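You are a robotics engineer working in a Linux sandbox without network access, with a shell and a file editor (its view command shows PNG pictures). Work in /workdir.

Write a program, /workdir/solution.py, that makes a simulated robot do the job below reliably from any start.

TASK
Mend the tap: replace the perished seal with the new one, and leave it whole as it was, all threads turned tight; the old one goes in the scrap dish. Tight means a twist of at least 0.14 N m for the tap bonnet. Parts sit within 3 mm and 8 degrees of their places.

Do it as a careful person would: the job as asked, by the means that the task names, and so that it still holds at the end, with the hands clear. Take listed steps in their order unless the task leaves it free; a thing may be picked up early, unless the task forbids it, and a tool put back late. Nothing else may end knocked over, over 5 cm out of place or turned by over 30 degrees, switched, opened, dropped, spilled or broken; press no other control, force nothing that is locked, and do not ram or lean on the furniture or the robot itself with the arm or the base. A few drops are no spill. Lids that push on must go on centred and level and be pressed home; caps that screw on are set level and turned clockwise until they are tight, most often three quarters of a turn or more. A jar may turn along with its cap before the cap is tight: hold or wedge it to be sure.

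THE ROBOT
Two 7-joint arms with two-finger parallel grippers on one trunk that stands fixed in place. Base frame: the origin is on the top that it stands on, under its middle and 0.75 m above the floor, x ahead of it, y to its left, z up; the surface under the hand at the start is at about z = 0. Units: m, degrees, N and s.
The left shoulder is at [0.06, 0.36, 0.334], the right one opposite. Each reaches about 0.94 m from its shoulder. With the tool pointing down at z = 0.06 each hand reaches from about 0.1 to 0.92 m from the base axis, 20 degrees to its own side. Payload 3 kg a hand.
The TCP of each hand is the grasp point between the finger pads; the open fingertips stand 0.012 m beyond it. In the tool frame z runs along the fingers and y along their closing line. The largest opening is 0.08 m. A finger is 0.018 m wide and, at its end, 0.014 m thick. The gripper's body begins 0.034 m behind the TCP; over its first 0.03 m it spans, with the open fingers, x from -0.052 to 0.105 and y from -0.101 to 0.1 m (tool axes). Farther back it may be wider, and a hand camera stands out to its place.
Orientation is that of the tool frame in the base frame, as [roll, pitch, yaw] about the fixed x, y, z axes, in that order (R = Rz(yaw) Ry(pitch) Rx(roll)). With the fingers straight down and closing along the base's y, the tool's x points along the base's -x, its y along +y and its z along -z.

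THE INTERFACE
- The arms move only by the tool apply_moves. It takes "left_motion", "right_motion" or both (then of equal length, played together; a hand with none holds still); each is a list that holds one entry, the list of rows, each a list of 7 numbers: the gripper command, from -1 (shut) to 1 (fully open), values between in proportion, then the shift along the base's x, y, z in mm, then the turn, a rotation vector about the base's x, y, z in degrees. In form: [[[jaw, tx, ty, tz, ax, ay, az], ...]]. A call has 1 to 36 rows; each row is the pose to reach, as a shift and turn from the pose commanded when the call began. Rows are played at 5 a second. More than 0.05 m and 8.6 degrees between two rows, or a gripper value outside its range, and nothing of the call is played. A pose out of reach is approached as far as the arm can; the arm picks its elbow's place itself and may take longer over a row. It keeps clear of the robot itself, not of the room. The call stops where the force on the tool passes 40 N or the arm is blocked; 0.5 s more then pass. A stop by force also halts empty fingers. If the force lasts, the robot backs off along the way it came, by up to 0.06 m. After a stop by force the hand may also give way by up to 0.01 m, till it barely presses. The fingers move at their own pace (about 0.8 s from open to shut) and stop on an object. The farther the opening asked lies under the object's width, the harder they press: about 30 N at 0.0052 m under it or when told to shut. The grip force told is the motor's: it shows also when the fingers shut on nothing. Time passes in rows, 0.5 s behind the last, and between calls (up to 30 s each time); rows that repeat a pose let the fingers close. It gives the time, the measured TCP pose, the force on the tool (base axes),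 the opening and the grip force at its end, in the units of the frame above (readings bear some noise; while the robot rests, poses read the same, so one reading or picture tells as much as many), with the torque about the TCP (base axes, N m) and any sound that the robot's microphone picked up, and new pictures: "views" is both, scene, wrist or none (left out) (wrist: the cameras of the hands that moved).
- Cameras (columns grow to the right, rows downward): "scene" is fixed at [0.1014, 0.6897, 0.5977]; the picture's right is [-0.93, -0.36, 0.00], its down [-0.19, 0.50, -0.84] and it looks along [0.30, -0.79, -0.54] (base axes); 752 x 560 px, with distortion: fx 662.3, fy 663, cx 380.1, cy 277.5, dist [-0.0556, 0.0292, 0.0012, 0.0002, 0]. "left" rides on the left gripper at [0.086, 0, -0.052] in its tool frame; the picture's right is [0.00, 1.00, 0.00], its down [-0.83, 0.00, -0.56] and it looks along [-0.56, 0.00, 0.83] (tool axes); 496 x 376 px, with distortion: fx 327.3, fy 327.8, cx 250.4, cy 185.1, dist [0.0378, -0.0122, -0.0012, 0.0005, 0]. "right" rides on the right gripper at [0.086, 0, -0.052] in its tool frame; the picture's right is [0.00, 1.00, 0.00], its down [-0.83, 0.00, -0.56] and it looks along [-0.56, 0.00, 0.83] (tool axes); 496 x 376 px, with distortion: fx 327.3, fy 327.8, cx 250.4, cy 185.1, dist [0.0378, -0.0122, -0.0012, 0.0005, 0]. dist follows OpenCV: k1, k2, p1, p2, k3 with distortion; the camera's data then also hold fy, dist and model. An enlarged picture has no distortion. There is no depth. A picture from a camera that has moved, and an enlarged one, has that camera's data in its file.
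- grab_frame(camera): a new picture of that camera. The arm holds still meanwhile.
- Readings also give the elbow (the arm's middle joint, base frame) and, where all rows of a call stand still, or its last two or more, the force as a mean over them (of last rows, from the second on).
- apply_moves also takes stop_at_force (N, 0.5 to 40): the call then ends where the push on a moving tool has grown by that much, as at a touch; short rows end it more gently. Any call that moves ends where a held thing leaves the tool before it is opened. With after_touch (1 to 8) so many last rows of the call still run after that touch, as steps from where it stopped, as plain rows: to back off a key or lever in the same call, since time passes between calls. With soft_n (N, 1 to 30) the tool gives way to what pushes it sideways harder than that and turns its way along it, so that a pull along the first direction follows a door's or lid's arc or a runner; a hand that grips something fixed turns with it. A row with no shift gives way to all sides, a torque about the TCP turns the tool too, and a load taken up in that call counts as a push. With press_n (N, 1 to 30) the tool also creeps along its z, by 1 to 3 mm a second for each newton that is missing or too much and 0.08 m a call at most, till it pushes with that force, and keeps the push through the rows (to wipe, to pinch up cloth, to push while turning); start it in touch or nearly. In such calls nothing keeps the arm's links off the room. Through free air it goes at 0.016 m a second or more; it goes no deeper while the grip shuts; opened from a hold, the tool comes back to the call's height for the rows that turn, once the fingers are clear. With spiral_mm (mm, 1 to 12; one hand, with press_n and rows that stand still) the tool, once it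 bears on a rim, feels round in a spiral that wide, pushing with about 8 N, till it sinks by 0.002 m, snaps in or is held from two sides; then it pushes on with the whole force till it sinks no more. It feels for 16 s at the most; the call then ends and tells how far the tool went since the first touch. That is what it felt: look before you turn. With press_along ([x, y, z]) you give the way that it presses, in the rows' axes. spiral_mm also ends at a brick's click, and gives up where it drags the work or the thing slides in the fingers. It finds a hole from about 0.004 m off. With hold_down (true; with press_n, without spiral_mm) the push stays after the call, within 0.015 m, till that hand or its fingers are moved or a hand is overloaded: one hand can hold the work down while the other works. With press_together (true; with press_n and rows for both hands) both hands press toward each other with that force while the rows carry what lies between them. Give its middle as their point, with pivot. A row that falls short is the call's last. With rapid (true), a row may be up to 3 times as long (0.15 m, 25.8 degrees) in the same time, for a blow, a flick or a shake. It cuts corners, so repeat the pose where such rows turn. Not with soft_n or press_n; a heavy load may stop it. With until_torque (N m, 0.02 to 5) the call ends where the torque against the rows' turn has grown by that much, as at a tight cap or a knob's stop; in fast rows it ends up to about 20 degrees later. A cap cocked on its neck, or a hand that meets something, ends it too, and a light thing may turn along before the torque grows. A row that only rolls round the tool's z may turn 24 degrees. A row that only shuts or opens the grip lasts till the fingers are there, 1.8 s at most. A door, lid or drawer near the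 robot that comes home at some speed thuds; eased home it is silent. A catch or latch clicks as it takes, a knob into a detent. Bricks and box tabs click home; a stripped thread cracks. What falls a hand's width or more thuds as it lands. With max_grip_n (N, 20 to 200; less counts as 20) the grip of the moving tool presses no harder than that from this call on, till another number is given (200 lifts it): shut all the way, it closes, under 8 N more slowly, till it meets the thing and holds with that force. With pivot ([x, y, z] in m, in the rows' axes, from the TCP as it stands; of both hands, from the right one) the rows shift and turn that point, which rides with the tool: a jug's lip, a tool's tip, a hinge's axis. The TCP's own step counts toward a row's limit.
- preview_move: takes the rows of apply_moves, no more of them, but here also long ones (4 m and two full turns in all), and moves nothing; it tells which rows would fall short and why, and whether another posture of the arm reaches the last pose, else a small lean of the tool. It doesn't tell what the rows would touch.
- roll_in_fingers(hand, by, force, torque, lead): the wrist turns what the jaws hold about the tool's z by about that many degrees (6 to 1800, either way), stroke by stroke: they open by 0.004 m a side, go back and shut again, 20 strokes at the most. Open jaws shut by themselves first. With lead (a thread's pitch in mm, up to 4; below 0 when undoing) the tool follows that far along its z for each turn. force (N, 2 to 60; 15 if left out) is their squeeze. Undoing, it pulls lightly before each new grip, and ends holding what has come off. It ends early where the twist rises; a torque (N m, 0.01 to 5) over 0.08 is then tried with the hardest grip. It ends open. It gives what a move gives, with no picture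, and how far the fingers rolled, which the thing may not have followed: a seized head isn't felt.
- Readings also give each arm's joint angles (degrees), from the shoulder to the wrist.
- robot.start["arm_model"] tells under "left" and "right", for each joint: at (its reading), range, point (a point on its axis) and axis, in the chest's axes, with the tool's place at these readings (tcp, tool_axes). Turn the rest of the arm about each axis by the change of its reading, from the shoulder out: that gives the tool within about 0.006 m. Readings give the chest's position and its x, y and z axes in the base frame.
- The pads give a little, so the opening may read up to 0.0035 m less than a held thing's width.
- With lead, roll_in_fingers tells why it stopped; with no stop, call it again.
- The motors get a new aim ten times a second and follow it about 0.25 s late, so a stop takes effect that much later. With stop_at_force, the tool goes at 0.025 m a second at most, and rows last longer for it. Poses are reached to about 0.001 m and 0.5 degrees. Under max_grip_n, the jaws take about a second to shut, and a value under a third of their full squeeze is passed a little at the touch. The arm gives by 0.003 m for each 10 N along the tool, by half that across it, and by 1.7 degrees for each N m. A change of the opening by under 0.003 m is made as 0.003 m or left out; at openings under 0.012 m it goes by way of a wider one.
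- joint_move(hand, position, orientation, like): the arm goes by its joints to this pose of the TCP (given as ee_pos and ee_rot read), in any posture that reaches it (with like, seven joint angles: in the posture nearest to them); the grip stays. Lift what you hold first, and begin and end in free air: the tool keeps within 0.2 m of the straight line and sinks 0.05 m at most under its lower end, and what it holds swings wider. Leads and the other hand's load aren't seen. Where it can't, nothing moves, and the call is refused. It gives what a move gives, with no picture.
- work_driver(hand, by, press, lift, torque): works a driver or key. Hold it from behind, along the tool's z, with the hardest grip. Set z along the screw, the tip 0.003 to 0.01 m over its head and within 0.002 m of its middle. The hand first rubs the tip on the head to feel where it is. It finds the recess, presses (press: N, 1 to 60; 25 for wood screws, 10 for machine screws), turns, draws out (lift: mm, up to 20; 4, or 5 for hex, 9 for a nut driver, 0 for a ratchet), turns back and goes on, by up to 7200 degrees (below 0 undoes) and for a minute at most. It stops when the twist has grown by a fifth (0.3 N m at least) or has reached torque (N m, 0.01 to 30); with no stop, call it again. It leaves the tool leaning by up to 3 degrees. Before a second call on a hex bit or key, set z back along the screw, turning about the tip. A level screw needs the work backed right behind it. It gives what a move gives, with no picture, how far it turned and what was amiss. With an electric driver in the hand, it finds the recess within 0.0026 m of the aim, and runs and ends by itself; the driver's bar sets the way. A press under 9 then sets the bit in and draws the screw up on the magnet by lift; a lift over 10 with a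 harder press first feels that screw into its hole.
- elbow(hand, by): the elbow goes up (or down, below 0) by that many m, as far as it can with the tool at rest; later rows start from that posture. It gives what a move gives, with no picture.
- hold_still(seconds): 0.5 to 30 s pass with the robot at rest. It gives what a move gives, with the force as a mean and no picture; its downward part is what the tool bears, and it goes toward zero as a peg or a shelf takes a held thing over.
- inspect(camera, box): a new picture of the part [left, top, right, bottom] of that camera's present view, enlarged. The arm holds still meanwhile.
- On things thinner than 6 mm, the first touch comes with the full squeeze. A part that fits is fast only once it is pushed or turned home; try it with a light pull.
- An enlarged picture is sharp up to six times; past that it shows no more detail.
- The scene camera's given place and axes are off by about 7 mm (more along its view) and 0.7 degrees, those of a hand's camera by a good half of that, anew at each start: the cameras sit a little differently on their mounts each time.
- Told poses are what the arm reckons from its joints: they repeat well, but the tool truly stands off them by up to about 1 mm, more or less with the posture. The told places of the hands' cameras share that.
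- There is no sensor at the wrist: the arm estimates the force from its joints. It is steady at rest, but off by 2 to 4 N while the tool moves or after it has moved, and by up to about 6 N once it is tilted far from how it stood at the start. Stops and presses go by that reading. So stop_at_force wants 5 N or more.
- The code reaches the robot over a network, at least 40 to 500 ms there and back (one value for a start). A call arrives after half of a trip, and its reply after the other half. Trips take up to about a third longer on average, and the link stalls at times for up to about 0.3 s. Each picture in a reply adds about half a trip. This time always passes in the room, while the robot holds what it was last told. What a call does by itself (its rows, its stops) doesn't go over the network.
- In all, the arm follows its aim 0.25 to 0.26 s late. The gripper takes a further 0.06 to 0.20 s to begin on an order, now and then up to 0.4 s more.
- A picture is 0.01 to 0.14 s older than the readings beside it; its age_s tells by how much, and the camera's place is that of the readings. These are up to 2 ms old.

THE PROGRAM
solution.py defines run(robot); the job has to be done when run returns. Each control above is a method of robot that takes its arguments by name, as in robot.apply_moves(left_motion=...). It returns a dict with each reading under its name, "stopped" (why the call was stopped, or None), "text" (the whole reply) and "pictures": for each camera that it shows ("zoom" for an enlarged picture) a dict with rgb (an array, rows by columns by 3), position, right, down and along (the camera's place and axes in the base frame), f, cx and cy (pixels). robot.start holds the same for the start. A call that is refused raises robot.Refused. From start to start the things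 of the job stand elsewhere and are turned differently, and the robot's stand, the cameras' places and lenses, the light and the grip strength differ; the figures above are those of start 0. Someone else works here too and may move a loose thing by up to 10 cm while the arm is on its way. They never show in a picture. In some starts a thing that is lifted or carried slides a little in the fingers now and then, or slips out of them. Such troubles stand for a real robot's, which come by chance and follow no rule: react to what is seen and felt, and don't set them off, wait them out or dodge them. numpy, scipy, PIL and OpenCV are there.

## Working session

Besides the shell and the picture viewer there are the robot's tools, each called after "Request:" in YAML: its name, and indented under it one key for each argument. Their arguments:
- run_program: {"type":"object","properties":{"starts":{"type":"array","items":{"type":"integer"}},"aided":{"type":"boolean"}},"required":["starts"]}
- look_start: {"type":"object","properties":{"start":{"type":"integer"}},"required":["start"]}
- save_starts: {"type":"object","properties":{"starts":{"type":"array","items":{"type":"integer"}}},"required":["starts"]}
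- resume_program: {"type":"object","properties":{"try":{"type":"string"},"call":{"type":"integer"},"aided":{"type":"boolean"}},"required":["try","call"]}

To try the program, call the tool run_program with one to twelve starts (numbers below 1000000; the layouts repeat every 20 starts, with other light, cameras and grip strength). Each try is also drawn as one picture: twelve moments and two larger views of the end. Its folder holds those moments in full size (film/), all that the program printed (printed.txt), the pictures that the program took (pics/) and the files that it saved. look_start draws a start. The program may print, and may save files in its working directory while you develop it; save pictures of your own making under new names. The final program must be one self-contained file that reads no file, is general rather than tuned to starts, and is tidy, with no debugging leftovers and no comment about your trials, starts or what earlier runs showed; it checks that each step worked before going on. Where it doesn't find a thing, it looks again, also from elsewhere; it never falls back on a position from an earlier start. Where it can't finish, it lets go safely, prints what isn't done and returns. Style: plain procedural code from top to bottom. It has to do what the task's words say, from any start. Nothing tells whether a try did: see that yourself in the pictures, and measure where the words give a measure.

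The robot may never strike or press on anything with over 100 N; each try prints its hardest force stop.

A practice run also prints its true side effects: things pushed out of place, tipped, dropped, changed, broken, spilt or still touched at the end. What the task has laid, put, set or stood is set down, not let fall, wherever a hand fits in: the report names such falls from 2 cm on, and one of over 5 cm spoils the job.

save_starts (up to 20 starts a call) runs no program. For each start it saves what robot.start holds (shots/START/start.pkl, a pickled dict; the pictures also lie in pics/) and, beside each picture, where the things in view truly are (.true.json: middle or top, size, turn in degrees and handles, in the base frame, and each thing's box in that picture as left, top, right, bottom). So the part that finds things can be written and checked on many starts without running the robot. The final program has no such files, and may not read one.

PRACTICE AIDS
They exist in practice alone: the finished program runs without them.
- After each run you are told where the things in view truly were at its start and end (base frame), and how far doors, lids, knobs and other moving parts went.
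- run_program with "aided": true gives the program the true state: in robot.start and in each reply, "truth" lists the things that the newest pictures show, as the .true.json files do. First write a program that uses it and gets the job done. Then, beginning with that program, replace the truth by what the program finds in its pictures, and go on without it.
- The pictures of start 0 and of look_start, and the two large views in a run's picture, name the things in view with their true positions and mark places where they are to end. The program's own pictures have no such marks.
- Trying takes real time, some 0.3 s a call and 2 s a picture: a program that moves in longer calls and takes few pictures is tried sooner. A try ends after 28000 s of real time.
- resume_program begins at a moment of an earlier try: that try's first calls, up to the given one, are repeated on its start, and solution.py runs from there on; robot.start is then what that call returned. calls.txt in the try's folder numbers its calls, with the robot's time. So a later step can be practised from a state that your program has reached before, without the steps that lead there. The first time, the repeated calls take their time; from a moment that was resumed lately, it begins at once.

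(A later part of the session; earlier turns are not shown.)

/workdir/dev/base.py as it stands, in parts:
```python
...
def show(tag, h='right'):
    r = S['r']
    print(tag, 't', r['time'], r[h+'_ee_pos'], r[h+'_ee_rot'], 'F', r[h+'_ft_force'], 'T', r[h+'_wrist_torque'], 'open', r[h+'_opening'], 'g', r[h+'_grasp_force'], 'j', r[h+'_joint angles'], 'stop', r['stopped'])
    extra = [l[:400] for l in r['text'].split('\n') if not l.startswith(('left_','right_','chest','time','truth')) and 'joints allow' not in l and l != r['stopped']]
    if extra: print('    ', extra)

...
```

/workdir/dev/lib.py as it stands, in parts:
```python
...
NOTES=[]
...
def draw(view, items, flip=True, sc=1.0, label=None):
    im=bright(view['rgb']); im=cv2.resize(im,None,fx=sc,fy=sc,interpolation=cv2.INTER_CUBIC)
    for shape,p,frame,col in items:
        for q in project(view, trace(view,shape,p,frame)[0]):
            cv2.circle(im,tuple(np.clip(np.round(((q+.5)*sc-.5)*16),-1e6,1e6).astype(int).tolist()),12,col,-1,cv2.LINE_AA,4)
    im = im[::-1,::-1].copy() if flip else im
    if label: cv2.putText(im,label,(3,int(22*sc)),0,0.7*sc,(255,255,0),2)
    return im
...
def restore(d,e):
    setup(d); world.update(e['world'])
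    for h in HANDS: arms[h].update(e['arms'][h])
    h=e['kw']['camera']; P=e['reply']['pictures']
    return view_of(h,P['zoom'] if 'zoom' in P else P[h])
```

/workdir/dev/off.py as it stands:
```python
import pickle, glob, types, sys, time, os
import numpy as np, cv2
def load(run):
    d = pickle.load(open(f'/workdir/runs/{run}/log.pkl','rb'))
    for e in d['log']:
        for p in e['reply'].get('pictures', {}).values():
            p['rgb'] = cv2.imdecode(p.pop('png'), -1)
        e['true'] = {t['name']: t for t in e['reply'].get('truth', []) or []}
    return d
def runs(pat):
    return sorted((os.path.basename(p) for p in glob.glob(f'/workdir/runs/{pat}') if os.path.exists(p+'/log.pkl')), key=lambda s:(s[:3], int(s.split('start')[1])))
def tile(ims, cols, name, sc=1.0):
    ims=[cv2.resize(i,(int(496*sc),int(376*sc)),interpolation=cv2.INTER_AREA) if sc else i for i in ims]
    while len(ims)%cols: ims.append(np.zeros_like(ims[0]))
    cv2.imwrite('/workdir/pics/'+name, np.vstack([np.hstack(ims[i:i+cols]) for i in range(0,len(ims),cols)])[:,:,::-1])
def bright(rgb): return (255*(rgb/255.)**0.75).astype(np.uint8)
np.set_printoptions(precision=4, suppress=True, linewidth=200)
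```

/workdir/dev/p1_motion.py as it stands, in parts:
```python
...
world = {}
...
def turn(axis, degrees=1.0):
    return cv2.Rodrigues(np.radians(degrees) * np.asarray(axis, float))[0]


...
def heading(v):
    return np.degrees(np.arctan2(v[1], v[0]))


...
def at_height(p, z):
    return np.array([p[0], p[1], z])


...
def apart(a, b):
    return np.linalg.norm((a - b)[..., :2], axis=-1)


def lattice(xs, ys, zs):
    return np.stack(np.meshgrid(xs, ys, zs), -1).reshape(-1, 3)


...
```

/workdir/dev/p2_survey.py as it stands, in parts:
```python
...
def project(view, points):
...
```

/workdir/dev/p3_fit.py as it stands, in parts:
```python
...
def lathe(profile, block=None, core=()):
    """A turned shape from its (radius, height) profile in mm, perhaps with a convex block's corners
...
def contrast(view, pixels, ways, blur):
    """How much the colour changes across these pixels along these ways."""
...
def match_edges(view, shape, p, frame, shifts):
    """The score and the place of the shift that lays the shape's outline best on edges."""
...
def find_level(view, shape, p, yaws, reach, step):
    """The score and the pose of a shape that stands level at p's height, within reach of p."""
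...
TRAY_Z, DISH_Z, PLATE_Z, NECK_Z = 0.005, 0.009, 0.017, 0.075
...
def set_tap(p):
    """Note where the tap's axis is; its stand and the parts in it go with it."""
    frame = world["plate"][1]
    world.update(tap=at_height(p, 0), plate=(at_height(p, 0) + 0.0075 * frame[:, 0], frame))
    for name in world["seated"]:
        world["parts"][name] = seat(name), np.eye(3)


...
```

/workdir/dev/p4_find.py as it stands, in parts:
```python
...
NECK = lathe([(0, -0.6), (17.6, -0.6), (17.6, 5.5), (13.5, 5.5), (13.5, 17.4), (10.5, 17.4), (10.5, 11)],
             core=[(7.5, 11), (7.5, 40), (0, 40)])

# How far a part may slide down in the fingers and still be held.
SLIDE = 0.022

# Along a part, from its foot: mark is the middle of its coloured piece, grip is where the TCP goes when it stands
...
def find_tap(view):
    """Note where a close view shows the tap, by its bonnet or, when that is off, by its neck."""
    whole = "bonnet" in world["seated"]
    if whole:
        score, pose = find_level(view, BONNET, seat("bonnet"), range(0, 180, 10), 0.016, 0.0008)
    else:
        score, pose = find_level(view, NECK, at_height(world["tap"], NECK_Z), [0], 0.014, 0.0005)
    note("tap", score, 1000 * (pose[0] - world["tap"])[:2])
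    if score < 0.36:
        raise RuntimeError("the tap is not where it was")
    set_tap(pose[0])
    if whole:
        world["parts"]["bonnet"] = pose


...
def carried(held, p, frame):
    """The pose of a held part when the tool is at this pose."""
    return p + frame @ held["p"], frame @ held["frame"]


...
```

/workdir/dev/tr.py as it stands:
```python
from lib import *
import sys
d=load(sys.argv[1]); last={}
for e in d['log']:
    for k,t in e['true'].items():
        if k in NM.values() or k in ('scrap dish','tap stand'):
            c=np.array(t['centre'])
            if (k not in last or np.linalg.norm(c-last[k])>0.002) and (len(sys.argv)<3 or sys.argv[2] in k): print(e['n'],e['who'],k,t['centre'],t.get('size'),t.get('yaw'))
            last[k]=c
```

```bash
cd /workdir && grep -n "" runs/047_start1034/trace.txt | sed -n '150,262p' | grep -v "has_slid" | sed -E 's/ j \[[^]]*\]//; s/bring\///' | cut -c1-170; cd dev; export OMP_NUM_THREADS=1; python tr.py 047_start1034 | cut -c1-150 | tail -22
```

```text
150:#108 253s pick/go l [0.3445, -0.14, 0.0266] [-179.8, 0.0, 150.1] F [1.7, 1.5, -1.2] Tz -0.05 o 0.0297 0.0 
151:#109 255s pick/jaws l [0.3446, -0.1399, 0.0266] [-179.8, 0.0, 150.1] F [1.7, 1.9, -1.2] Tz -0.12 o 0.0129 36.7 
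152:#110 258s pick/shift/go l [0.3442, -0.1398, 0.0864] [179.9, -0.3, 150.0] F [-0.5, 0.7, 0.3] Tz -0.08 o 0.0126 36.9 
153:#111 261s put/travel l [0.3063, 0.0252, 0.1877] [-179.9, -0.1, 150.0] F [1.5, -0.8, -0.5] Tz 0.0 o 0.0126 37.1 
154:#112 put/insert/zoom inspect left
155:   n tap 0.54 [-1.26  0.08]
156:#113 264s put/insert/go l [0.3057, 0.0248, 0.149] [-179.9, 0.0, 150.0] F [1.1, 0.3, -1.9] Tz -0.02 o 0.0126 37.0 
157:#114 271s put/insert/go l [0.3054, 0.0247, 0.1121] [-179.9, 0.0, 150.0] F [0.7, 1.0, -0.4] Tz -0.01 o 0.0126 37.0 STOP
158:   n insert 0 0 [ 0.34 -0.28  4.1 ]
159:#115 272s put/release/jaws l [0.3054, 0.0247, 0.112] [-179.9, 0.0, 150.0] F [0.6, 0.9, -0.7] Tz 0.0 o 0.0287 0.1 
160:#116 274s put/release/shift/go l [0.3045, 0.0247, 0.157] [-179.9, 0.0, 150.0] F [2.8, 0.6, -2.6] Tz 0.0 o 0.0287 0.0 
161:#117 276s look_at/travel l [0.3048, 0.0252, 0.1676] [-179.9, 0.0, 150.0] F [1.4, 0.4, -0.5] Tz -0.03 o 0.0598 0.1 
162:#118 look_at/is_seated/zoom inspect left
163:   n tap 0.56 [ 0.16 -0.26]
164:   n seated 0.55
165:   n plan bonnet right ('straight', 0) 0.69 0.2 tap
166:#119 282s look_at/travel/park l [0.4001, 0.5603, 0.4198] [-179.9, -0.1, 179.9] F [1.4, 0.1, -1.2] Tz -0.06 o 0.0598 0.1 
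167:#120 288s look_at/travel r [0.3797, 0.1719, 0.1106] [-179.8, -0.1, -90.2] F [2.7, -0.6, 0.9] Tz 0.13 o 0.0598 0.1 
168:#121 look_at/zoom inspect right
169:   n bonnet 0.61
170:   n plan bonnet right ('straight', 0) 0.0035 0.2 tap
171:#122 291s pick/travel r [0.3795, 0.1723, 0.1095] [-179.8, 0.0, -89.7] F [2.0, -0.5, 0.4] Tz 0.14 o 0.0248 0.0 
172:#123 295s pick/go r [0.3803, 0.1723, 0.0652] [-179.8, 0.0, -89.8] F [1.2, -1.5, 1.6] Tz 0.21 o 0.0248 0.0 
173:#124 297s pick/jaws r [0.3802, 0.1724, 0.0652] [-179.8, 0.0, -89.8] F [1.3, -1.3, 1.7] Tz 0.21 o 0.0084 36.7 
174:#125 299s pick/shift/go r [0.3799, 0.1722, 0.1251] [-179.8, -0.1, -89.7] F [0.1, -0.4, 0.4] Tz 0.03 o 0.0084 36.9 
175:#126 303s put/travel r [0.3052, 0.0249, 0.2207] [179.8, 0.2, -105.0] F [2.2, 0.5, 0.7] Tz 0.19 o 0.0077 37.4 
177:   n hold 0.52 [-0.46  0.48 18.46]
178:#128 307s put/travel r [0.4037, 0.1603, 0.2137] [179.9, -0.2, -89.9] F [1.1, 0.1, 1.8] Tz 0.11 o 0.0 28.7 STOP
179:   ! ['heard: thud', 'stopped in row 11 (right hand): the held thing left the tool; the commanded pose is now the measured one']
180:Trouble: the bonnet slipped out of the fingers
181:#129 308s let_go/release/jaws r [0.4036, 0.1602, 0.2136] [179.9, -0.2, -90.0] F [1.3, 0.0, 1.9] Tz 0.12 o 0.0161 0.2 
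182:#130 310s let_go/release/shift/go r [0.4041, 0.1603, 0.2586] [179.9, -0.1, -90.0] F [1.8, 1.3, 0.9] Tz 0.05 o 0.0161 0.0 
183:#131 316s let_go/park r [0.3999, -0.5604, 0.4201] [179.8, -0.1, -179.8] F [1.2, -0.2, 2.1] Tz 0.22 o 0.0161 0.1 
184:#132 319s seek/survey l [0.3798, 0.2994, 0.5297] [-179.9, -29.9, 179.9] F [2.6, -1.4, 0.7] Tz -0.19 o 0.0798 0.1 
185:#133 323s seek/survey r [0.38, -0.2997, 0.5299] [-179.8, -30.1, -180.0] F [0.0, -1.6, 0.8] Tz -0.02 o 0.0798 0.0 
186:#134 seek/survey/wide grab_frame left
187:#135 seek/survey/wide grab_frame right
188:   n plate 0.63
189:   n dish 0.66
190:#136 seek/zoom inspect left
191:#137 seek/zoom inspect right
192:   n bonnet 0.55
193:#138 329s seek/look_at/travel/park l [0.3999, 0.5601, 0.4199] [-179.9, 0.0, 179.8] F [1.3, 0.8, 0.8] Tz 0.03 o 0.0798 0.0 
194:#139 335s seek/look_at/travel r [0.4066, 0.1602, 0.1105] [-179.9, 0.0, -179.8] F [1.8, 1.1, 2.5] Tz 0.15 o 0.0598 0.2 
195:#140 seek/look_at/zoom inspect right
196:   n bonnet 0.59
197:   n plan bonnet right ('straight', 0) 0.11 0.21 tap
198:#141 341s look_at/travel r [0.407, 0.1596, 0.1109] [180.0, 0.2, -53.0] F [3.9, -0.3, 1.1] Tz 0.06 o 0.0598 0.1 
199:#142 look_at/zoom inspect right
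200:   n bonnet 0.57
201:   n plan bonnet right ('straight', 0) 0.0467 0.21 tap
202:#143 344s pick/travel r [0.4064, 0.1595, 0.11] [-180.0, 0.1, -82.7] F [2.0, -0.5, 0.6] Tz 0.23 o 0.0248 0.1 
203:#144 348s pick/go r [0.4063, 0.1594, 0.0649] [-180.0, 0.1, -82.6] F [1.1, 1.6, 1.6] Tz 0.11 o 0.0248 0.1 
204:#145 350s pick/jaws r [0.4065, 0.1593, 0.0649] [-180.0, 0.1, -82.6] F [1.3, 1.4, 1.7] Tz 0.09 o 0.0084 36.7 
205:#146 352s pick/shift/go r [0.407, 0.1588, 0.1248] [-179.9, 0.1, -82.6] F [1.2, -1.3, -0.3] Tz -0.01 o 0.0084 37.5 
206:#147 356s put/travel r [0.3055, 0.0248, 0.2215] [-179.9, -0.1, -104.9] F [0.9, -1.5, -1.1] Tz 0.16 o 0.0084 36.4 
208:   n hold 0.43 [ 0.62  0.26 -0.94]
209:#149 put/insert/zoom inspect right
210:   n tap 0.48 [-0.99 -2.44]
211:#150 359s put/insert/go r [0.3045, 0.0226, 0.1873] [-179.9, -0.1, -104.9] F [0.8, 1.6, 0.7] Tz -0.01 o 0.0084 37.0 
212:#151 366s put/insert/go r [0.3049, 0.0227, 0.1528] [-179.9, 0.0, -104.9] F [0.8, 0.8, 2.9] Tz 0.24 o 0.0084 37.1 STOP
213:   n insert 0 0 [ 0.26 -0.11  6.74]
214:#152 368s put/insert/shift/go r [0.3048, 0.0228, 0.2096] [-179.9, 0.0, -104.9] F [1.0, -1.1, 3.1] Tz 0.0 o 0.0084 37.4 
216:   n hold 0.42 [-0.02  0.05  0.01]
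217:#154 370s put/insert/go r [0.3041, 0.0215, 0.1874] [-179.9, 0.0, -104.9] F [1.0, -0.2, 2.3] Tz 0.07 o 0.0084 36.6 
218:#155 377s put/insert/go r [0.3049, 0.0221, 0.1537] [-179.8, 0.3, -104.9] F [-0.1, -0.7, 3.4] Tz 0.02 o 0.0084 37.3 STOP
219:   n insert 1.5 0 [0.6  0.77 7.63]
220:#156 380s put/insert/shift/go r [0.3049, 0.0214, 0.2091] [179.9, 0.0, -104.9] F [1.5, -1.3, 2.1] Tz 0.01 o 0.0084 37.0 
222:   n hold 0.41 [-0.0112  0.0149  0.0064]
223:#158 382s put/insert/go r [0.3049, 0.0236, 0.1872] [179.9, -0.1, -104.9] F [0.3, 0.0, 2.0] Tz 0.14 o 0.0084 36.9 
224:#159 388s put/insert/go r [0.3046, 0.0241, 0.153] [179.9, 0.0, -104.9] F [0.4, -1.0, 0.8] Tz 0.24 o 0.0084 37.1 STOP
225:   n insert -1.5 0 [-0.49 -0.11  6.92]
226:#160 391s put/insert/shift/go r [0.3052, 0.0243, 0.209] [179.8, 0.0, -104.9] F [0.9, -0.8, 2.8] Tz 0.09 o 0.0084 36.9 
228:   n hold 0.41 [ 0.0418  0.0038 -0.0394]
229:#162 393s put/insert/go r [0.3035, 0.0234, 0.1876] [179.9, -0.1, -104.8] F [1.7, 0.9, 0.1] Tz 0.16 o 0.0084 36.8 
230:#163 399s put/insert/go r [0.3034, 0.0234, 0.1528] [179.9, 0.0, -104.9] F [0.2, -1.3, -0.4] Tz 0.09 o 0.0084 36.9 STOP
231:   n insert 0 1.2 [-0.15  0.29  6.76]
232:#164 402s put/insert/shift/go r [0.3035, 0.0231, 0.2086] [179.8, 0.0, -104.9] F [1.1, 0.4, -1.6] Tz 0.06 o 0.0084 37.4 
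234:   n hold 0.42 [ 0.0468 -0.021  -0.0247]
235:#166 404s put/insert/go r [0.3054, 0.0224, 0.1873] [-179.9, 0.1, -105.2] F [1.3, -0.2, 0.4] Tz 0.14 o 0.0084 37.4 
236:#167 411s put/insert/go r [0.3056, 0.023, 0.1529] [-179.9, 0.1, -105.2] F [-0.4, 1.8, 1.7] Tz 0.05 o 0.0084 37.1 STOP
237:   n insert 0 -1.2 [-0.27  0.46  6.89]
238:#168 414s put/insert/shift/go r [0.3058, 0.0225, 0.2096] [-179.9, 0.1, -105.2] F [1.6, 0.0, 1.2] Tz 0.15 o 0.0084 37.1 
240:   n hold 0.4 [-0.0147  0.0092  0.0256]
241:#170 416s put/insert/go r [0.3042, 0.0196, 0.1869] [-179.9, 0.1, -105.2] F [0.4, 0.2, 0.2] Tz 0.22 o 0.0084 36.8 
242:#171 422s put/insert/go r [0.304, 0.0197, 0.1557] [-179.9, 0.1, -105.2] F [-0.5, 0.1, 2.1] Tz 0.11 o 0.0084 36.5 STOP
243:   n insert 3 0 [ 0.06 -0.24  9.66]
244:#172 424s put/insert/shift/go r [0.3037, 0.0201, 0.2089] [-179.9, 0.1, -105.2] F [2.0, -0.7, 0.1] Tz 0.04 o 0.0084 36.7 
246:   n hold 0.45 [-0.0308  0.0265 -0.0105]
247:#174 426s put/insert/go r [0.3056, 0.0258, 0.1869] [-179.9, 0.1, -105.2] F [-0.4, -1.8, 0.1] Tz 0.06 o 0.0084 36.4 
248:#175 433s put/insert/go r [0.3057, 0.0256, 0.1514] [-179.9, 0.1, -105.2] F [0.7, 0.8, 1.8] Tz 0.18 o 0.0084 36.6 STOP
249:   n insert -3 0 [ 0.19 -0.09  5.37]
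250:#176 436s put/insert/shift/go r [0.3053, 0.0257, 0.2096] [-179.9, 0.1, -105.2] F [-0.9, -1.5, -0.9] Tz 0.1 o 0.0084 36.8 
252:   n hold 0.45 [ 0.0354 -0.0095  0.0163]
253:#178 438s put/insert/go r [0.3036, 0.0213, 0.1877] [-179.9, 0.1, -105.2] F [-0.6, 0.6, 0.6] Tz 0.13 o 0.0084 37.0 
254:#179 444s put/insert/go r [0.3035, 0.0215, 0.1551] [179.9, 0.0, -105.1] F [0.0, 1.6, 3.2] Tz 0.02 o 0.0084 37.3 STOP
255:   n insert 2 1 [0.26 0.34 9.06]
256:#180 447s put/insert/shift/go r [0.3029, 0.0214, 0.2089] [-179.9, -0.3, -105.0] F [-0.1, -2.4, -0.4] Tz 0.08 o 0.0084 36.9 
258:   n hold 0.45 [ 0.0375 -0.0003 -0.0265]
259:#182 449s put/insert/go r [0.3065, 0.0246, 0.187] [179.8, 0.0, -105.0] F [-0.2, -0.1, 2.6] Tz 0.15 o 0.0084 36.4 
260:#183 456s put/insert/go r [0.3055, 0.0246, 0.1468] [179.8, 0.0, -105.0] F [-0.5, 2.2, 0.9] Tz 0.27 o 0.0084 37.2 STOP
261:   n insert -2 -1 [-0.72  0.06  0.78]
262:#184 458s put/screw_down/wind/roll r [0.3058, 0.0244, 0.1465] [-180.0, 0.0, -167.5] F [-1.8, 0.1, 4.9] Tz 0.2 o 0.0084 37.4 
155 bring/put/insert/go tap bonnet [0.305, 0.022, 0.13] [0.036, 0.036, 0.072] -105.0
156 bring/put/insert/shift/go tap bonnet [0.305, 0.021, 0.185] [0.036, 0.036, 0.072] -105.0
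158 bring/put/insert/go tap bonnet [0.305, 0.023, 0.163] [0.036, 0.036, 0.072] -105.0
159 bring/put/insert/go tap bonnet [0.304, 0.024, 0.129] [0.036, 0.036, 0.072] -105.0
160 bring/put/insert/shift/go tap bonnet [0.305, 0.024, 0.185] [0.036, 0.036, 0.072] -105.0
162 bring/put/insert/go tap bonnet [0.304, 0.023, 0.164] [0.036, 0.036, 0.072] -105.0
163 bring/put/insert/go tap bonnet [0.303, 0.023, 0.129] [0.036, 0.036, 0.072] -105.0
164 bring/put/insert/shift/go tap bonnet [0.303, 0.023, 0.185] [0.036, 0.036, 0.072] -105.0
166 bring/put/insert/go tap bonnet [0.305, 0.022, 0.163] [0.036, 0.036, 0.072] -105.0
167 bring/put/insert/go tap bonnet [0.306, 0.022, 0.129] [0.036, 0.036, 0.072] -105.0
168 bring/put/insert/shift/go tap bonnet [0.306, 0.022, 0.186] [0.036, 0.036, 0.072] -105.0
170 bring/put/insert/go tap bonnet [0.304, 0.019, 0.163] [0.036, 0.036, 0.072] -105.0
171 bring/put/insert/go tap bonnet [0.304, 0.02, 0.132] [0.036, 0.036, 0.072] -105.0
172 bring/put/insert/shift/go tap bonnet [0.304, 0.02, 0.185] [0.036, 0.036, 0.072] -105.0
174 bring/put/insert/go tap bonnet [0.306, 0.025, 0.163] [0.036, 0.036, 0.072] -105.0
175 bring/put/insert/go tap bonnet [0.306, 0.025, 0.128] [0.036, 0.036, 0.072] -105.0
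176 bring/put/insert/shift/go tap bonnet [0.305, 0.025, 0.186] [0.036, 0.036, 0.072] -105.0
178 bring/put/insert/go tap bonnet [0.304, 0.021, 0.164] [0.036, 0.036, 0.072] -105.0
179 bring/put/insert/go tap bonnet [0.303, 0.022, 0.131] [0.036, 0.036, 0.072] -105.0
180 bring/put/insert/shift/go tap bonnet [0.303, 0.021, 0.185] [0.036, 0.036, 0.072] -105.0
182 bring/put/insert/go tap bonnet [0.306, 0.025, 0.163] [0.036, 0.036, 0.072] -105.0
183 bring/put/insert/go tap bonnet [0.306, 0.024, 0.123] [0.036, 0.036, 0.072] -105.0
```

```bash
cd /workdir; for r in runs/03[5-9]_* runs/047_*; do [ -f $r/trace.txt ] && echo -n "$(basename $r | sed s/_start/:/) $(grep -c 'n insert' $r/trace.txt)/$(grep -c 'n insert 0 0' $r/trace.txt)  "; done; echo; cd dev; export OMP_NUM_THREADS=1 OPENBLAS_NUM_THREADS=1; cat > t45.py <<'E'
from lib import *
for r in runs('047*')+runs('039*'):
    d=load(r); T={t['name']:t for t in d['start']['truth']}; out={'left':[], 'right':[]}
    for e in d['log']:
        T.update(e['true'])
        if e['who'].endswith(('is_seated/zoom','insert/zoom')):
            v=restore(d,e)
            try: find_tap(v)
            except RuntimeError: continue
            s=T['tap stand']; true=np.array(s['centre'])-0.0075*turn(Z,s['yaw']+90)[:,0]
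            out[v['hand']].append(1000*(at_height(world['tap']-true,0)@v['tool'][1])[:2])
    print(r,*[f"{h} n{len(o)} mean {np.round(np.mean(o,0),1)} max {np.round(np.abs(o).max(0),1)}" for h,o in out.items() if o])
E
python t45.py
```

```text
035:13 14/4  035:16 15/4  035:2 14/4  035:23 3/3  035:5 14/4  035:8 14/4  036:0 3/3  036:1 0/0  036:10 132/12  036:3 3/3  036:4 3/3  036:6 3/3  036:7 3/3  036:9 3/3  037:1 3/3  037:11 3/3  037:12 1/1  037:14 3/3  037:15 3/3  037:17 3/3  037:18 132/12  037:19 3/3  038:0 2/2  038:12 4/2  038:18 2/2  038:7 3/2  039:22 3/3  039:24 3/3  039:25 3/3  039:26 3/3  039:28 3/3  039:29 3/3  039:30 3/3  039:31 3/3  047:1011 3/3  047:1021 4/3  047:1023 3/3  047:1033 3/3  047:1034 11/3  047:1051 3/3  047:1056 3/3  047:1063 3/3  047:1066 3/3  047:1075 3/3  047:1094 3/3  047:40 3/3  
047_start40 left n9 mean [0.2 0.3] max [0.6 0.5] right n1 mean [-0.6  0.2] max [0.6 0.2]
047_start1011 left n2 mean [-0.7  0.1] max [0.8 0.7] right n9 mean [-0.2  0.4] max [1.2 0.9]
047_start1021 left n2 mean [ 0.1 -0.7] max [0.2 0.7] right n8 mean [-0.6  0.4] max [1.4 0.9]
047_start1023 left n3 mean [-0.1  0.3] max [0.2 0.5] right n8 mean [-0.5 -0. ] max [0.7 0.4]
047_start1033 left n4 mean [-0.7 -1.1] max [0.9 1.2] right n6 mean [0.2 0.3] max [0.8 0.7]
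047_start1034 left n3 mean [ 0.6 -0.2] max [0.7 0.4] right n7 mean [0.2 0.4] max [2.7 0.8]
047_start1051 left n2 mean [ 0.7 -0.1] max [0.8 0.2] right n8 mean [0.1 0.6] max [1.2 1. ]
047_start1056 right n10 mean [-0.   0.2] max [0.4 0.4]
047_start1063 left n2 mean [-0.2 -0.5] max [0.2 0.6] right n8 mean [0.4 0.2] max [0.6 0.6]
047_start1066 left n4 mean [-0.4  0.3] max [0.4 0.5] right n6 mean [-0.  0.] max [1.  0.8]
047_start1075 left n5 mean [-0.3 -0.4] max [0.6 0.6] right n5 mean [0.3 0.2] max [0.9 0.6]
047_start1094 left n3 mean [ 0.7 -0. ] max [0.8 0.2] right n7 mean [1.  0.3] max [1.6 1.4]
039_start22 left n7 mean [ 0.3 -0.4] max [0.6 0.9] right n3 mean [0.3 0.3] max [0.3 0.7]
039_start24 left n9 mean [-0.4  0. ] max [0.7 0.7] right n1 mean [ 0.6 -0.7] max [0.6 0.7]
039_start25 left n11 mean [ 0.6 -0.2] max [1.5 1.1] right n2 mean [0.9 0.2] max [1.  0.4]
039_start26 left n4 mean [-0.   0.8] max [0.4 1. ] right n6 mean [-0.3 -0.1] max [0.8 0.4]
039_start28 left n9 mean [ 0.1 -0.1] max [0.5 0.5] right n1 mean [ 0.7 -0.6] max [0.7 0.6]
039_start29 left n9 mean [0.2 0.2] max [0.7 0.7] right n1 mean [0.6 0.2] max [0.6 0.2]
039_start30 left n9 mean [0.1 0.3] max [1.1 0.6] right n1 mean [-0.5  0.5] max [0.5 0.5]
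039_start31 left n2 mean [0.5 0.1] max [0.6 0.2] right n11 mean [0.1 0.3] max [1.  0.9]
```

```bash
cd /workdir/dev; export OMP_NUM_THREADS=1 OPENBLAS_NUM_THREADS=1; cat > t46.py <<'E'
from lib import *
ims=[]
for r in ['047_start1034','047_start1021','047_start1094','047_start1033','047_start1011','047_start1066']:
    d=load(r); T={t['name']:t for t in d['start']['truth']}
    es=[e for e in d['log'] if e['who'].endswith('insert/zoom')][-1:]
    for e in d['log']:
        T.update(e['true'])
        if e['n'] in [x['n'] for x in es]:
            v=restore(d,e); before=world['tap']; NOTES.clear(); find_tap(v)
            s=T['tap stand']; true=np.array(s['centre'])-0.0075*turn(Z,s['yaw']+90)[:,0]
            print(r,e['n'],true,before,world['tap'],NOTES,[(k,T[k]['centre']) for k in ('tap spring','new seal') if k in T])
            ims.append(draw(v,[(NECK,at_height(world['tap'],NECK_Z),np.eye(3),(255,0,255))],label=r,sc=1.3))
tile(ims,3,'show.png',1.3)
E
python t46.py
```

```text
047_start1034 149 [0.3057 0.0247 0.049 ] [0.3052 0.0247 0.    ] [0.3042 0.0223 0.    ] [('tap', np.float32(0.48355195), array([-0.9861, -2.4448]))] [('tap spring', [0.306, 0.025, 0.098]), ('new seal', [0.306, 0.025, 0.098])]
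047_start1021 125 [0.3095 0.0515 0.049 ] [0.3089 0.0514 0.    ] [0.3085 0.0524 0.    ] [('tap', np.float32(0.53589344), array([-0.3565,  1.0712]))] [('tap spring', [0.309, 0.051, 0.098]), ('new seal', [0.309, 0.051, 0.098])]
047_start1094 128 [0.3067 0.0247 0.049 ] [0.306  0.0249 0.    ] [0.3051 0.0242 0.    ] [('tap', np.float32(0.48513812), array([-0.8849, -0.6786]))] [('tap spring', [0.306, 0.025, 0.098]), ('new seal', [0.307, 0.025, 0.098])]
047_start1033 127 [0.2186 0.006  0.049 ] [0.2178 0.007  0.    ] [0.2181 0.0059 0.    ] [('tap', np.float32(0.434126), array([ 0.3663, -1.0993]))] [('tap spring', [0.219, 0.006, 0.098]), ('new seal', [0.218, 0.006, 0.098])]
047_start1011 175 [0.3127 0.0897 0.049 ] [0.3126 0.0903 0.    ] [0.3127 0.0906 0.    ] [('tap', np.float32(0.50923485), array([0.034 , 0.3098]))] [('tap spring', [0.313, 0.09, 0.098]), ('new seal', [0.313, 0.089, 0.098])]
047_start1066 127 [0.3857 0.0943 0.049 ] [0.3859 0.0947 0.    ] [0.3864 0.094  0.    ] [('tap', np.float32(0.50014025), array([ 0.4356, -0.6783]))] [('tap spring', [0.387, 0.095, 0.098]), ('new seal', [0.387, 0.095, 0.098])]
```

View /workdir/pics/show.png

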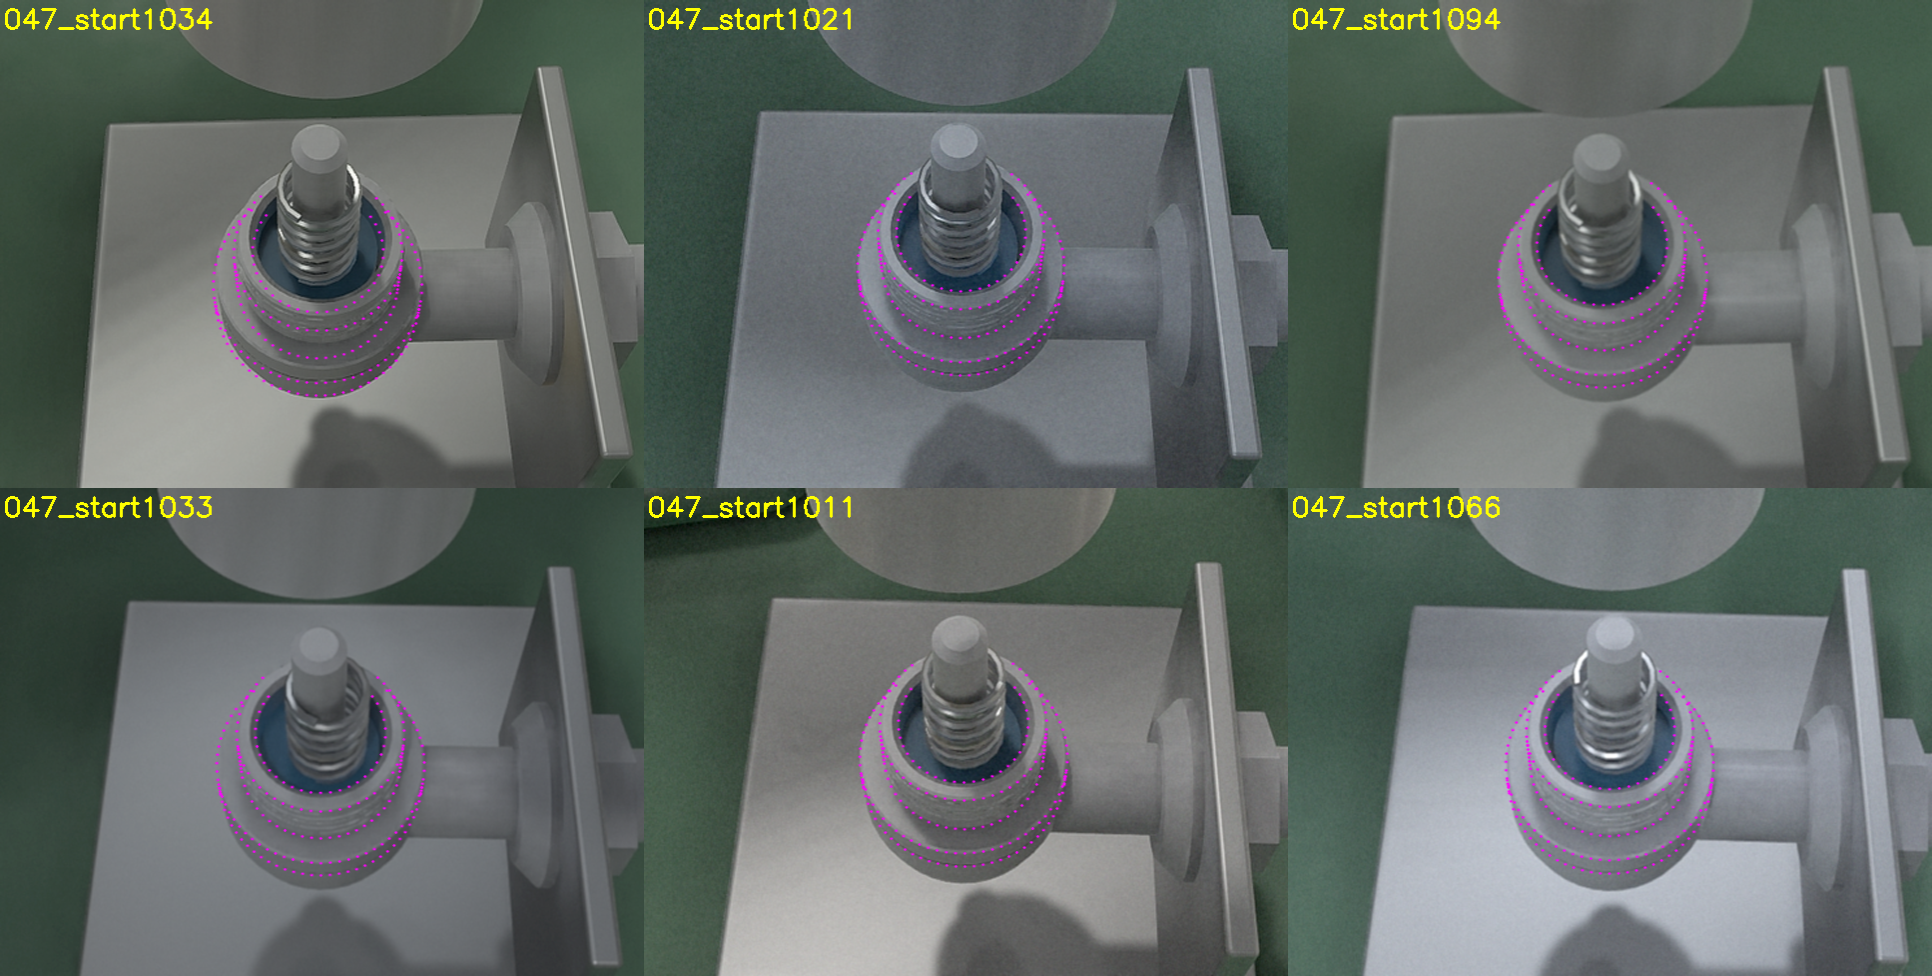

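```bash
cd /workdir/dev; export OMP_NUM_THREADS=1 OPENBLAS_NUM_THREADS=1; cat > t47.py <<'E'
from lib import *
V=[]
for r in runs('047*')+runs('039*')+runs('037*')+runs('036*'):
    d=load(r); T={t['name']:t for t in d['start']['truth']}; k=0
    for e in d['log']:
        T.update(e['true'])
        if e['who'].endswith(('is_seated/zoom','insert/zoom')) and k<12:
            v=restore(d,e); before=world['tap']; k+=1
            try: find_tap(v)
            except RuntimeError: continue
            s=T['tap stand']; true=at_height(np.array(s['centre'])-0.0075*turn(Z,s['yaw']+90)[:,0],0)
            V.append(dict(view={a:b for a,b in v.items() if isinstance(a,str)},r=r,n=e['n'],who=e['who'],true=true,found=world['tap'],before=before,whole='bonnet' in world['seated'],seated=set(world['seated'])))
pickle.dump(V,open('/tmp/necks.pkl','wb')); print(len(V))
E
python t47.py; cat > t48.py <<'E'
from lib import *
V=[v for v in pickle.load(open('/tmp/necks.pkl','rb')) if not v['whole'] and apart(v['true'],v['found'])<.0015]
rs=np.arange(8,20,.125); zs=np.arange(-24,22,.25); M=np.zeros((2,len(zs),len(rs)))
for z in V:
    v=z['view']; b=np.radians(heading(v['position']-z['found']))
    for k,A in enumerate((np.linspace(-1.45,1.45,30),np.pi+np.r_[np.linspace(-1.5,-.6,15),np.linspace(.6,1.5,15)])):
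        a=b+A; u=np.stack([np.cos(a),np.sin(a),0*a],-1); t=np.stack([-np.sin(a),np.cos(a),0*a],-1)
        P=(at_height(z['found'],NECK_Z)+rs[None,:,None,None]*u/1000+zs[:,None,None,None]*Z/1000).reshape(-1,30,3)
        px=project(v,P); al=project(v,P+1e-4*t)-px; al/=np.linalg.norm(al,axis=-1,keepdims=True)
        e=np.maximum(contrast(v,px,al[...,::-1]*(1,-1),1.2)-contrast(v,px,al,1.2),0)
        M[k]+=(e/(e+.08)).mean(1).reshape(len(zs),len(rs))/len(V)
    v.pop(1.2)
from scipy.ndimage import maximum_filter
for k in (0,1):
    for i,j in np.argwhere((M[k]==maximum_filter(M[k],5))&(M[k]>.3)): print(k,rs[j],zs[i],round(M[k,i,j],2))
im=np.hstack([cv2.resize(cv2.applyColorMap((m[::-1]/M.max()*255).astype(np.uint8),cv2.COLORMAP_JET),None,fx=4,fy=4) for m in M]); cv2.imwrite('../pics/show.png',im)
E
python t48.py
```

```text
267
0 17.25 -9.75 0.5
0 17.875 0.0 0.33
0 17.75 1.5 0.31
0 13.375 4.0 0.37
0 17.625 5.5 0.6
0 14.625 7.0 0.34
0 13.625 7.5 0.42
0 13.875 9.25 0.42
0 9.75 10.75 0.44
0 17.125 12.25 0.3
0 10.375 16.5 0.82
0 13.375 17.5 0.56
0 11.375 18.75 0.78
1 17.625 5.75 0.45
1 10.875 10.75 0.43
1 10.5 17.0 0.71
1 11.5 18.0 0.62
1 13.375 18.0 0.59
```

```bash
cd /workdir/dev; export OMP_NUM_THREADS=1 OPENBLAS_NUM_THREADS=1; cat > t49.py <<'E'
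from lib import *
V=[v for v in pickle.load(open('/tmp/necks.pkl','rb')) if not v['whole']]
core=[(7.5, 11), (7.5, 40), (0, 40)]
S={'old':NECK,
 'low':lathe([(0,-9.8),(17.2,-9.8), (17.6, -0.6), (17.6, 5.5), (13.5, 5.5), (13.5, 17.4), (10.5, 17.4), (10.5, 11)],core=core),
 'low2':lathe([(0,-9.8),(17.2,-9.8), (17.6, -0.6), (17.6, 5.5), (13.5, 5.5), (13.4, 17.5), (11.3, 18.3),(10.5, 16.7), (10.5, 11)],core=core),
 'low3':lathe([(0,-9.8),(17.2,-9.8), (17.6, 5.5), (13.5, 5.5), (13.4, 17.5), (11.3, 18.3),(10.5, 16.7), (10.5, 11)],core=core)}
for k in sys.argv[1:]:
    sh=S[k]; R=[]
    for i,z in enumerate(V):
        v=dict(z['view']); p0=at_height(z['before'],NECK_Z); st=np.arange(-.006,.0061,.0005); L=lattice(st,st,[0])
        s,p=match_edges(v,sh,p0,np.eye(3),L); s2,_=match_edges(v,sh,p0,np.eye(3),L[apart(L+p0,p)>.0016])
        p=find_level(v,sh,p0,[0],.006,.0005)[1][0]
        R.append([i,s,s-s2,*(1000*at_height(p-z['true'],0)@v['tool'][1])[:2],*(1000*at_height(p-z['found'],0)@v['tool'][1])[:2]])
    R=np.array(R); np.set_printoptions(precision=2)
    print(k,'score',np.quantile(R[:,1],[0,.02,.1,.5]),'margin',np.quantile(R[:,2],[0,.02,.1,.5]),'\n err',R[:,3:5].mean(0),R[:,3:5].std(0),np.sort(np.hypot(R[:,3],R[:,4]))[-6:],'shift',R[:,5:].mean(0),R[:,5:].std(0))
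    print('  ',[(V[int(i)]['r'],V[int(i)]['n']) for i in R[np.argsort(R[:,2])[:4],0]],[(V[int(i)]['r'],V[int(i)]['n']) for i in R[np.argsort(R[:,1])[:4],0]])
E
python t49.py old low > o1.txt & python t49.py low2 low3 > o2.txt; wait; cat o1.txt o2.txt
```

```text
old score [0.39 0.41 0.46 0.53] margin [0.   0.01 0.02 0.05] 
 err [0.14 0.19] [0.64 0.56] [1.81 1.88 1.95 2.06 2.36 2.82] shift [ 0. -0.] [0. 0.]
   [('037_start18', 112), ('047_start1051', 110), ('047_start1094', 112), ('039_start31', 87)] [('047_start40', 58), ('039_start22', 59), ('039_start30', 58), ('039_start22', 180)]
low score [0.41 0.41 0.46 0.53] margin [0.   0.01 0.03 0.08] 
 err [0.13 0.19] [0.6  0.56] [1.69 1.73 1.88 1.94 2.06 2.36] shift [-0.01 -0.  ] [0.26 0.03]
   [('037_start18', 636), ('037_start18', 285), ('037_start18', 112), ('047_start1011', 160)] [('047_start40', 58), ('047_start1011', 160), ('039_start31', 148), ('039_start31', 142)]
low2 score [0.44 0.45 0.48 0.56] margin [0.   0.02 0.04 0.08] 
 err [0.06 0.19] [0.61 0.56] [1.7  1.74 1.88 1.92 2.05 2.36] shift [-0.08 -0.01] [0.25 0.04]
   [('037_start18', 285), ('037_start18', 460), ('047_start40', 58), ('037_start18', 693)] [('047_start1011', 160), ('047_start40', 58), ('039_start31', 142), ('039_start31', 101)]
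low3 score [0.46 0.48 0.52 0.59] margin [0.01 0.04 0.07 0.12] 
 err [0.06 0.19] [0.61 0.56] [1.69 1.74 1.88 1.92 2.04 2.35] shift [-0.08 -0.  ] [0.26 0.04]
   [('037_start18', 403), ('047_start1011', 166), ('037_start18', 579), ('037_start18', 693)] [('047_start40', 58), ('047_start1011', 166), ('047_start1011', 160), ('037_start18', 169)]
```

```bash
cd /workdir/dev; export OMP_NUM_THREADS=1 OPENBLAS_NUM_THREADS=1; cat > t50.py <<'E'
from lib import *
V=[v for v in pickle.load(open('/tmp/necks.pkl','rb')) if not v['whole']][::3]
core=[(7.5, 11), (7.5, 40), (0, 40)]
S={'old':NECK,'low3':lathe([(0,-9.8),(17.2,-9.8), (17.6, 5.5), (13.5, 5.5), (13.4, 17.5), (11.3, 18.3),(10.5, 16.7), (10.5, 11)],core=core)}
sh=S[sys.argv[1]]; rng=np.random.default_rng(0); np.set_printoptions(precision=2)
for off in (.024,.04):
    print(sys.argv[1],off,np.quantile([find_level(dict(z['view']),sh,at_height(z['found'],NECK_Z)+off*turn(Z,rng.uniform(0,360))[:,0],[0],.014,.0005)[0] for z in V],[.5,.9,.97,1]))
E
python t50.py old > o1.txt & python t50.py low3 > o2.txt; wait; cat o1.txt o2.txt; grep -n "NECK = " -A1 p4_find.py; grep -n "def insert" -A26 p6_job.py
```

```text
old 0.024 [0.28 0.33 0.35 0.4 ]
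old 0.04 [0.16 0.23 0.26 0.35]
low3 0.024 [0.27 0.32 0.34 0.36]
low3 0.04 [0.15 0.22 0.25 0.33]
18:NECK = lathe([(0, -0.6), (17.6, -0.6), (17.6, 5.5), (13.5, 5.5), (13.5, 17.4), (10.5, 17.4), (10.5, 11)],
19-             core=[(7.5, 11), (7.5, 40), (0, 40)])
302:def insert(robot, hand):
303-    """Lower the held part into the tap; where it meets a rim too early, feel for the way in or try a little to the
304-    side. False if it has slid in the fingers meanwhile."""
305-    arm, held = arms[hand], arms[hand]["held"]
306-    name = held["name"]
307-    clear, home, leeway = {"new seal": (0.101, NECK_Z, 0.005), "spring": (0.128, 0.087, 0.0045),
308-                           "bonnet": (0.128, 0.087, 0.0035)}[name]
309-    find_tap(zoom(robot, hand, at_height(world["tap"], 0.09), 0.04))
310-    for x, y in ((0, 0), (1.5, 0), (-1.5, 0), (0, 1.2), (0, -1.2), (3, 0), (-3, 0), (2, 1), (-2, -1), (2, -1), (-2, 1)):
311-        frame = turn(Z, heading(arm["aim"][1] @ held["frame"][:, 0])) @ held["frame"].T
312-        p = world["tap"] + frame @ (np.array([x, y, 0]) / 1000 - held["p"])
313-        go(robot, hand, p + clear * Z, frame, 0.008)
314-        go(robot, hand, p + (home - 0.004) * Z, frame, 0.0016, stop_at_force=6)
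315-        note("insert", x, y, 1000 * (arm["p"] - p - home * Z))
316-        if name == "new seal" and arm["p"][2] - p[2] > home + leeway:
317-            play(robot, hand, [arm["aim"]] * 3, press_n=8, spiral_mm=4)
318-            note("spiral", 1000 * (arm["p"] - p - home * Z))
319-        if arm["p"][2] - p[2] < home + leeway:
320-            return True
321-        shift(robot, hand, (p[2] + clear + SLIDE - arm["p"][2]) * Z, 0.008)
322-        if has_slid(robot, hand):
323-            return False
324-    world["jammed"] = name != "new seal"
325-    raise RuntimeError(f"the {name} does not go into the tap")
326-
327-
328-def put(robot, hand, goal):
```

```bash
cd /workdir/dev; python - <<'E'
s=open('p4_find.py').read()
old=s[s.index('NECK = lathe('):s.index('\n\n# How far a part may slide')]
s=s.replace(old,'''NECK = lathe([(0, -9.8), (17.2, -9.8), (17.6, 5.5), (13.5, 5.5), (13.4, 17.5), (11.3, 18.3), (10.5, 16.7), (10.5, 11)],
             core=[(7.5, 11), (7.5, 40), (0, 40)])''')
assert s.count('if score < 0.36:')==1
s=s.replace('if score < 0.36:','if score < 0.37:')
open('p4_find.py','w').write(s)
s=open('p6_job.py').read()
old='''        if arm["p"][2] - p[2] < home + leeway:
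            return True
'''
assert old in s
s=s.replace(old,'''        if arm["p"][2] - p[2] < home + leeway:
            set_tap(carried(held, p, frame)[0])
            return True
''')
open('p6_job.py','w').write(s)
E
cd ..; sh build.sh
```

```text
(no output)
```

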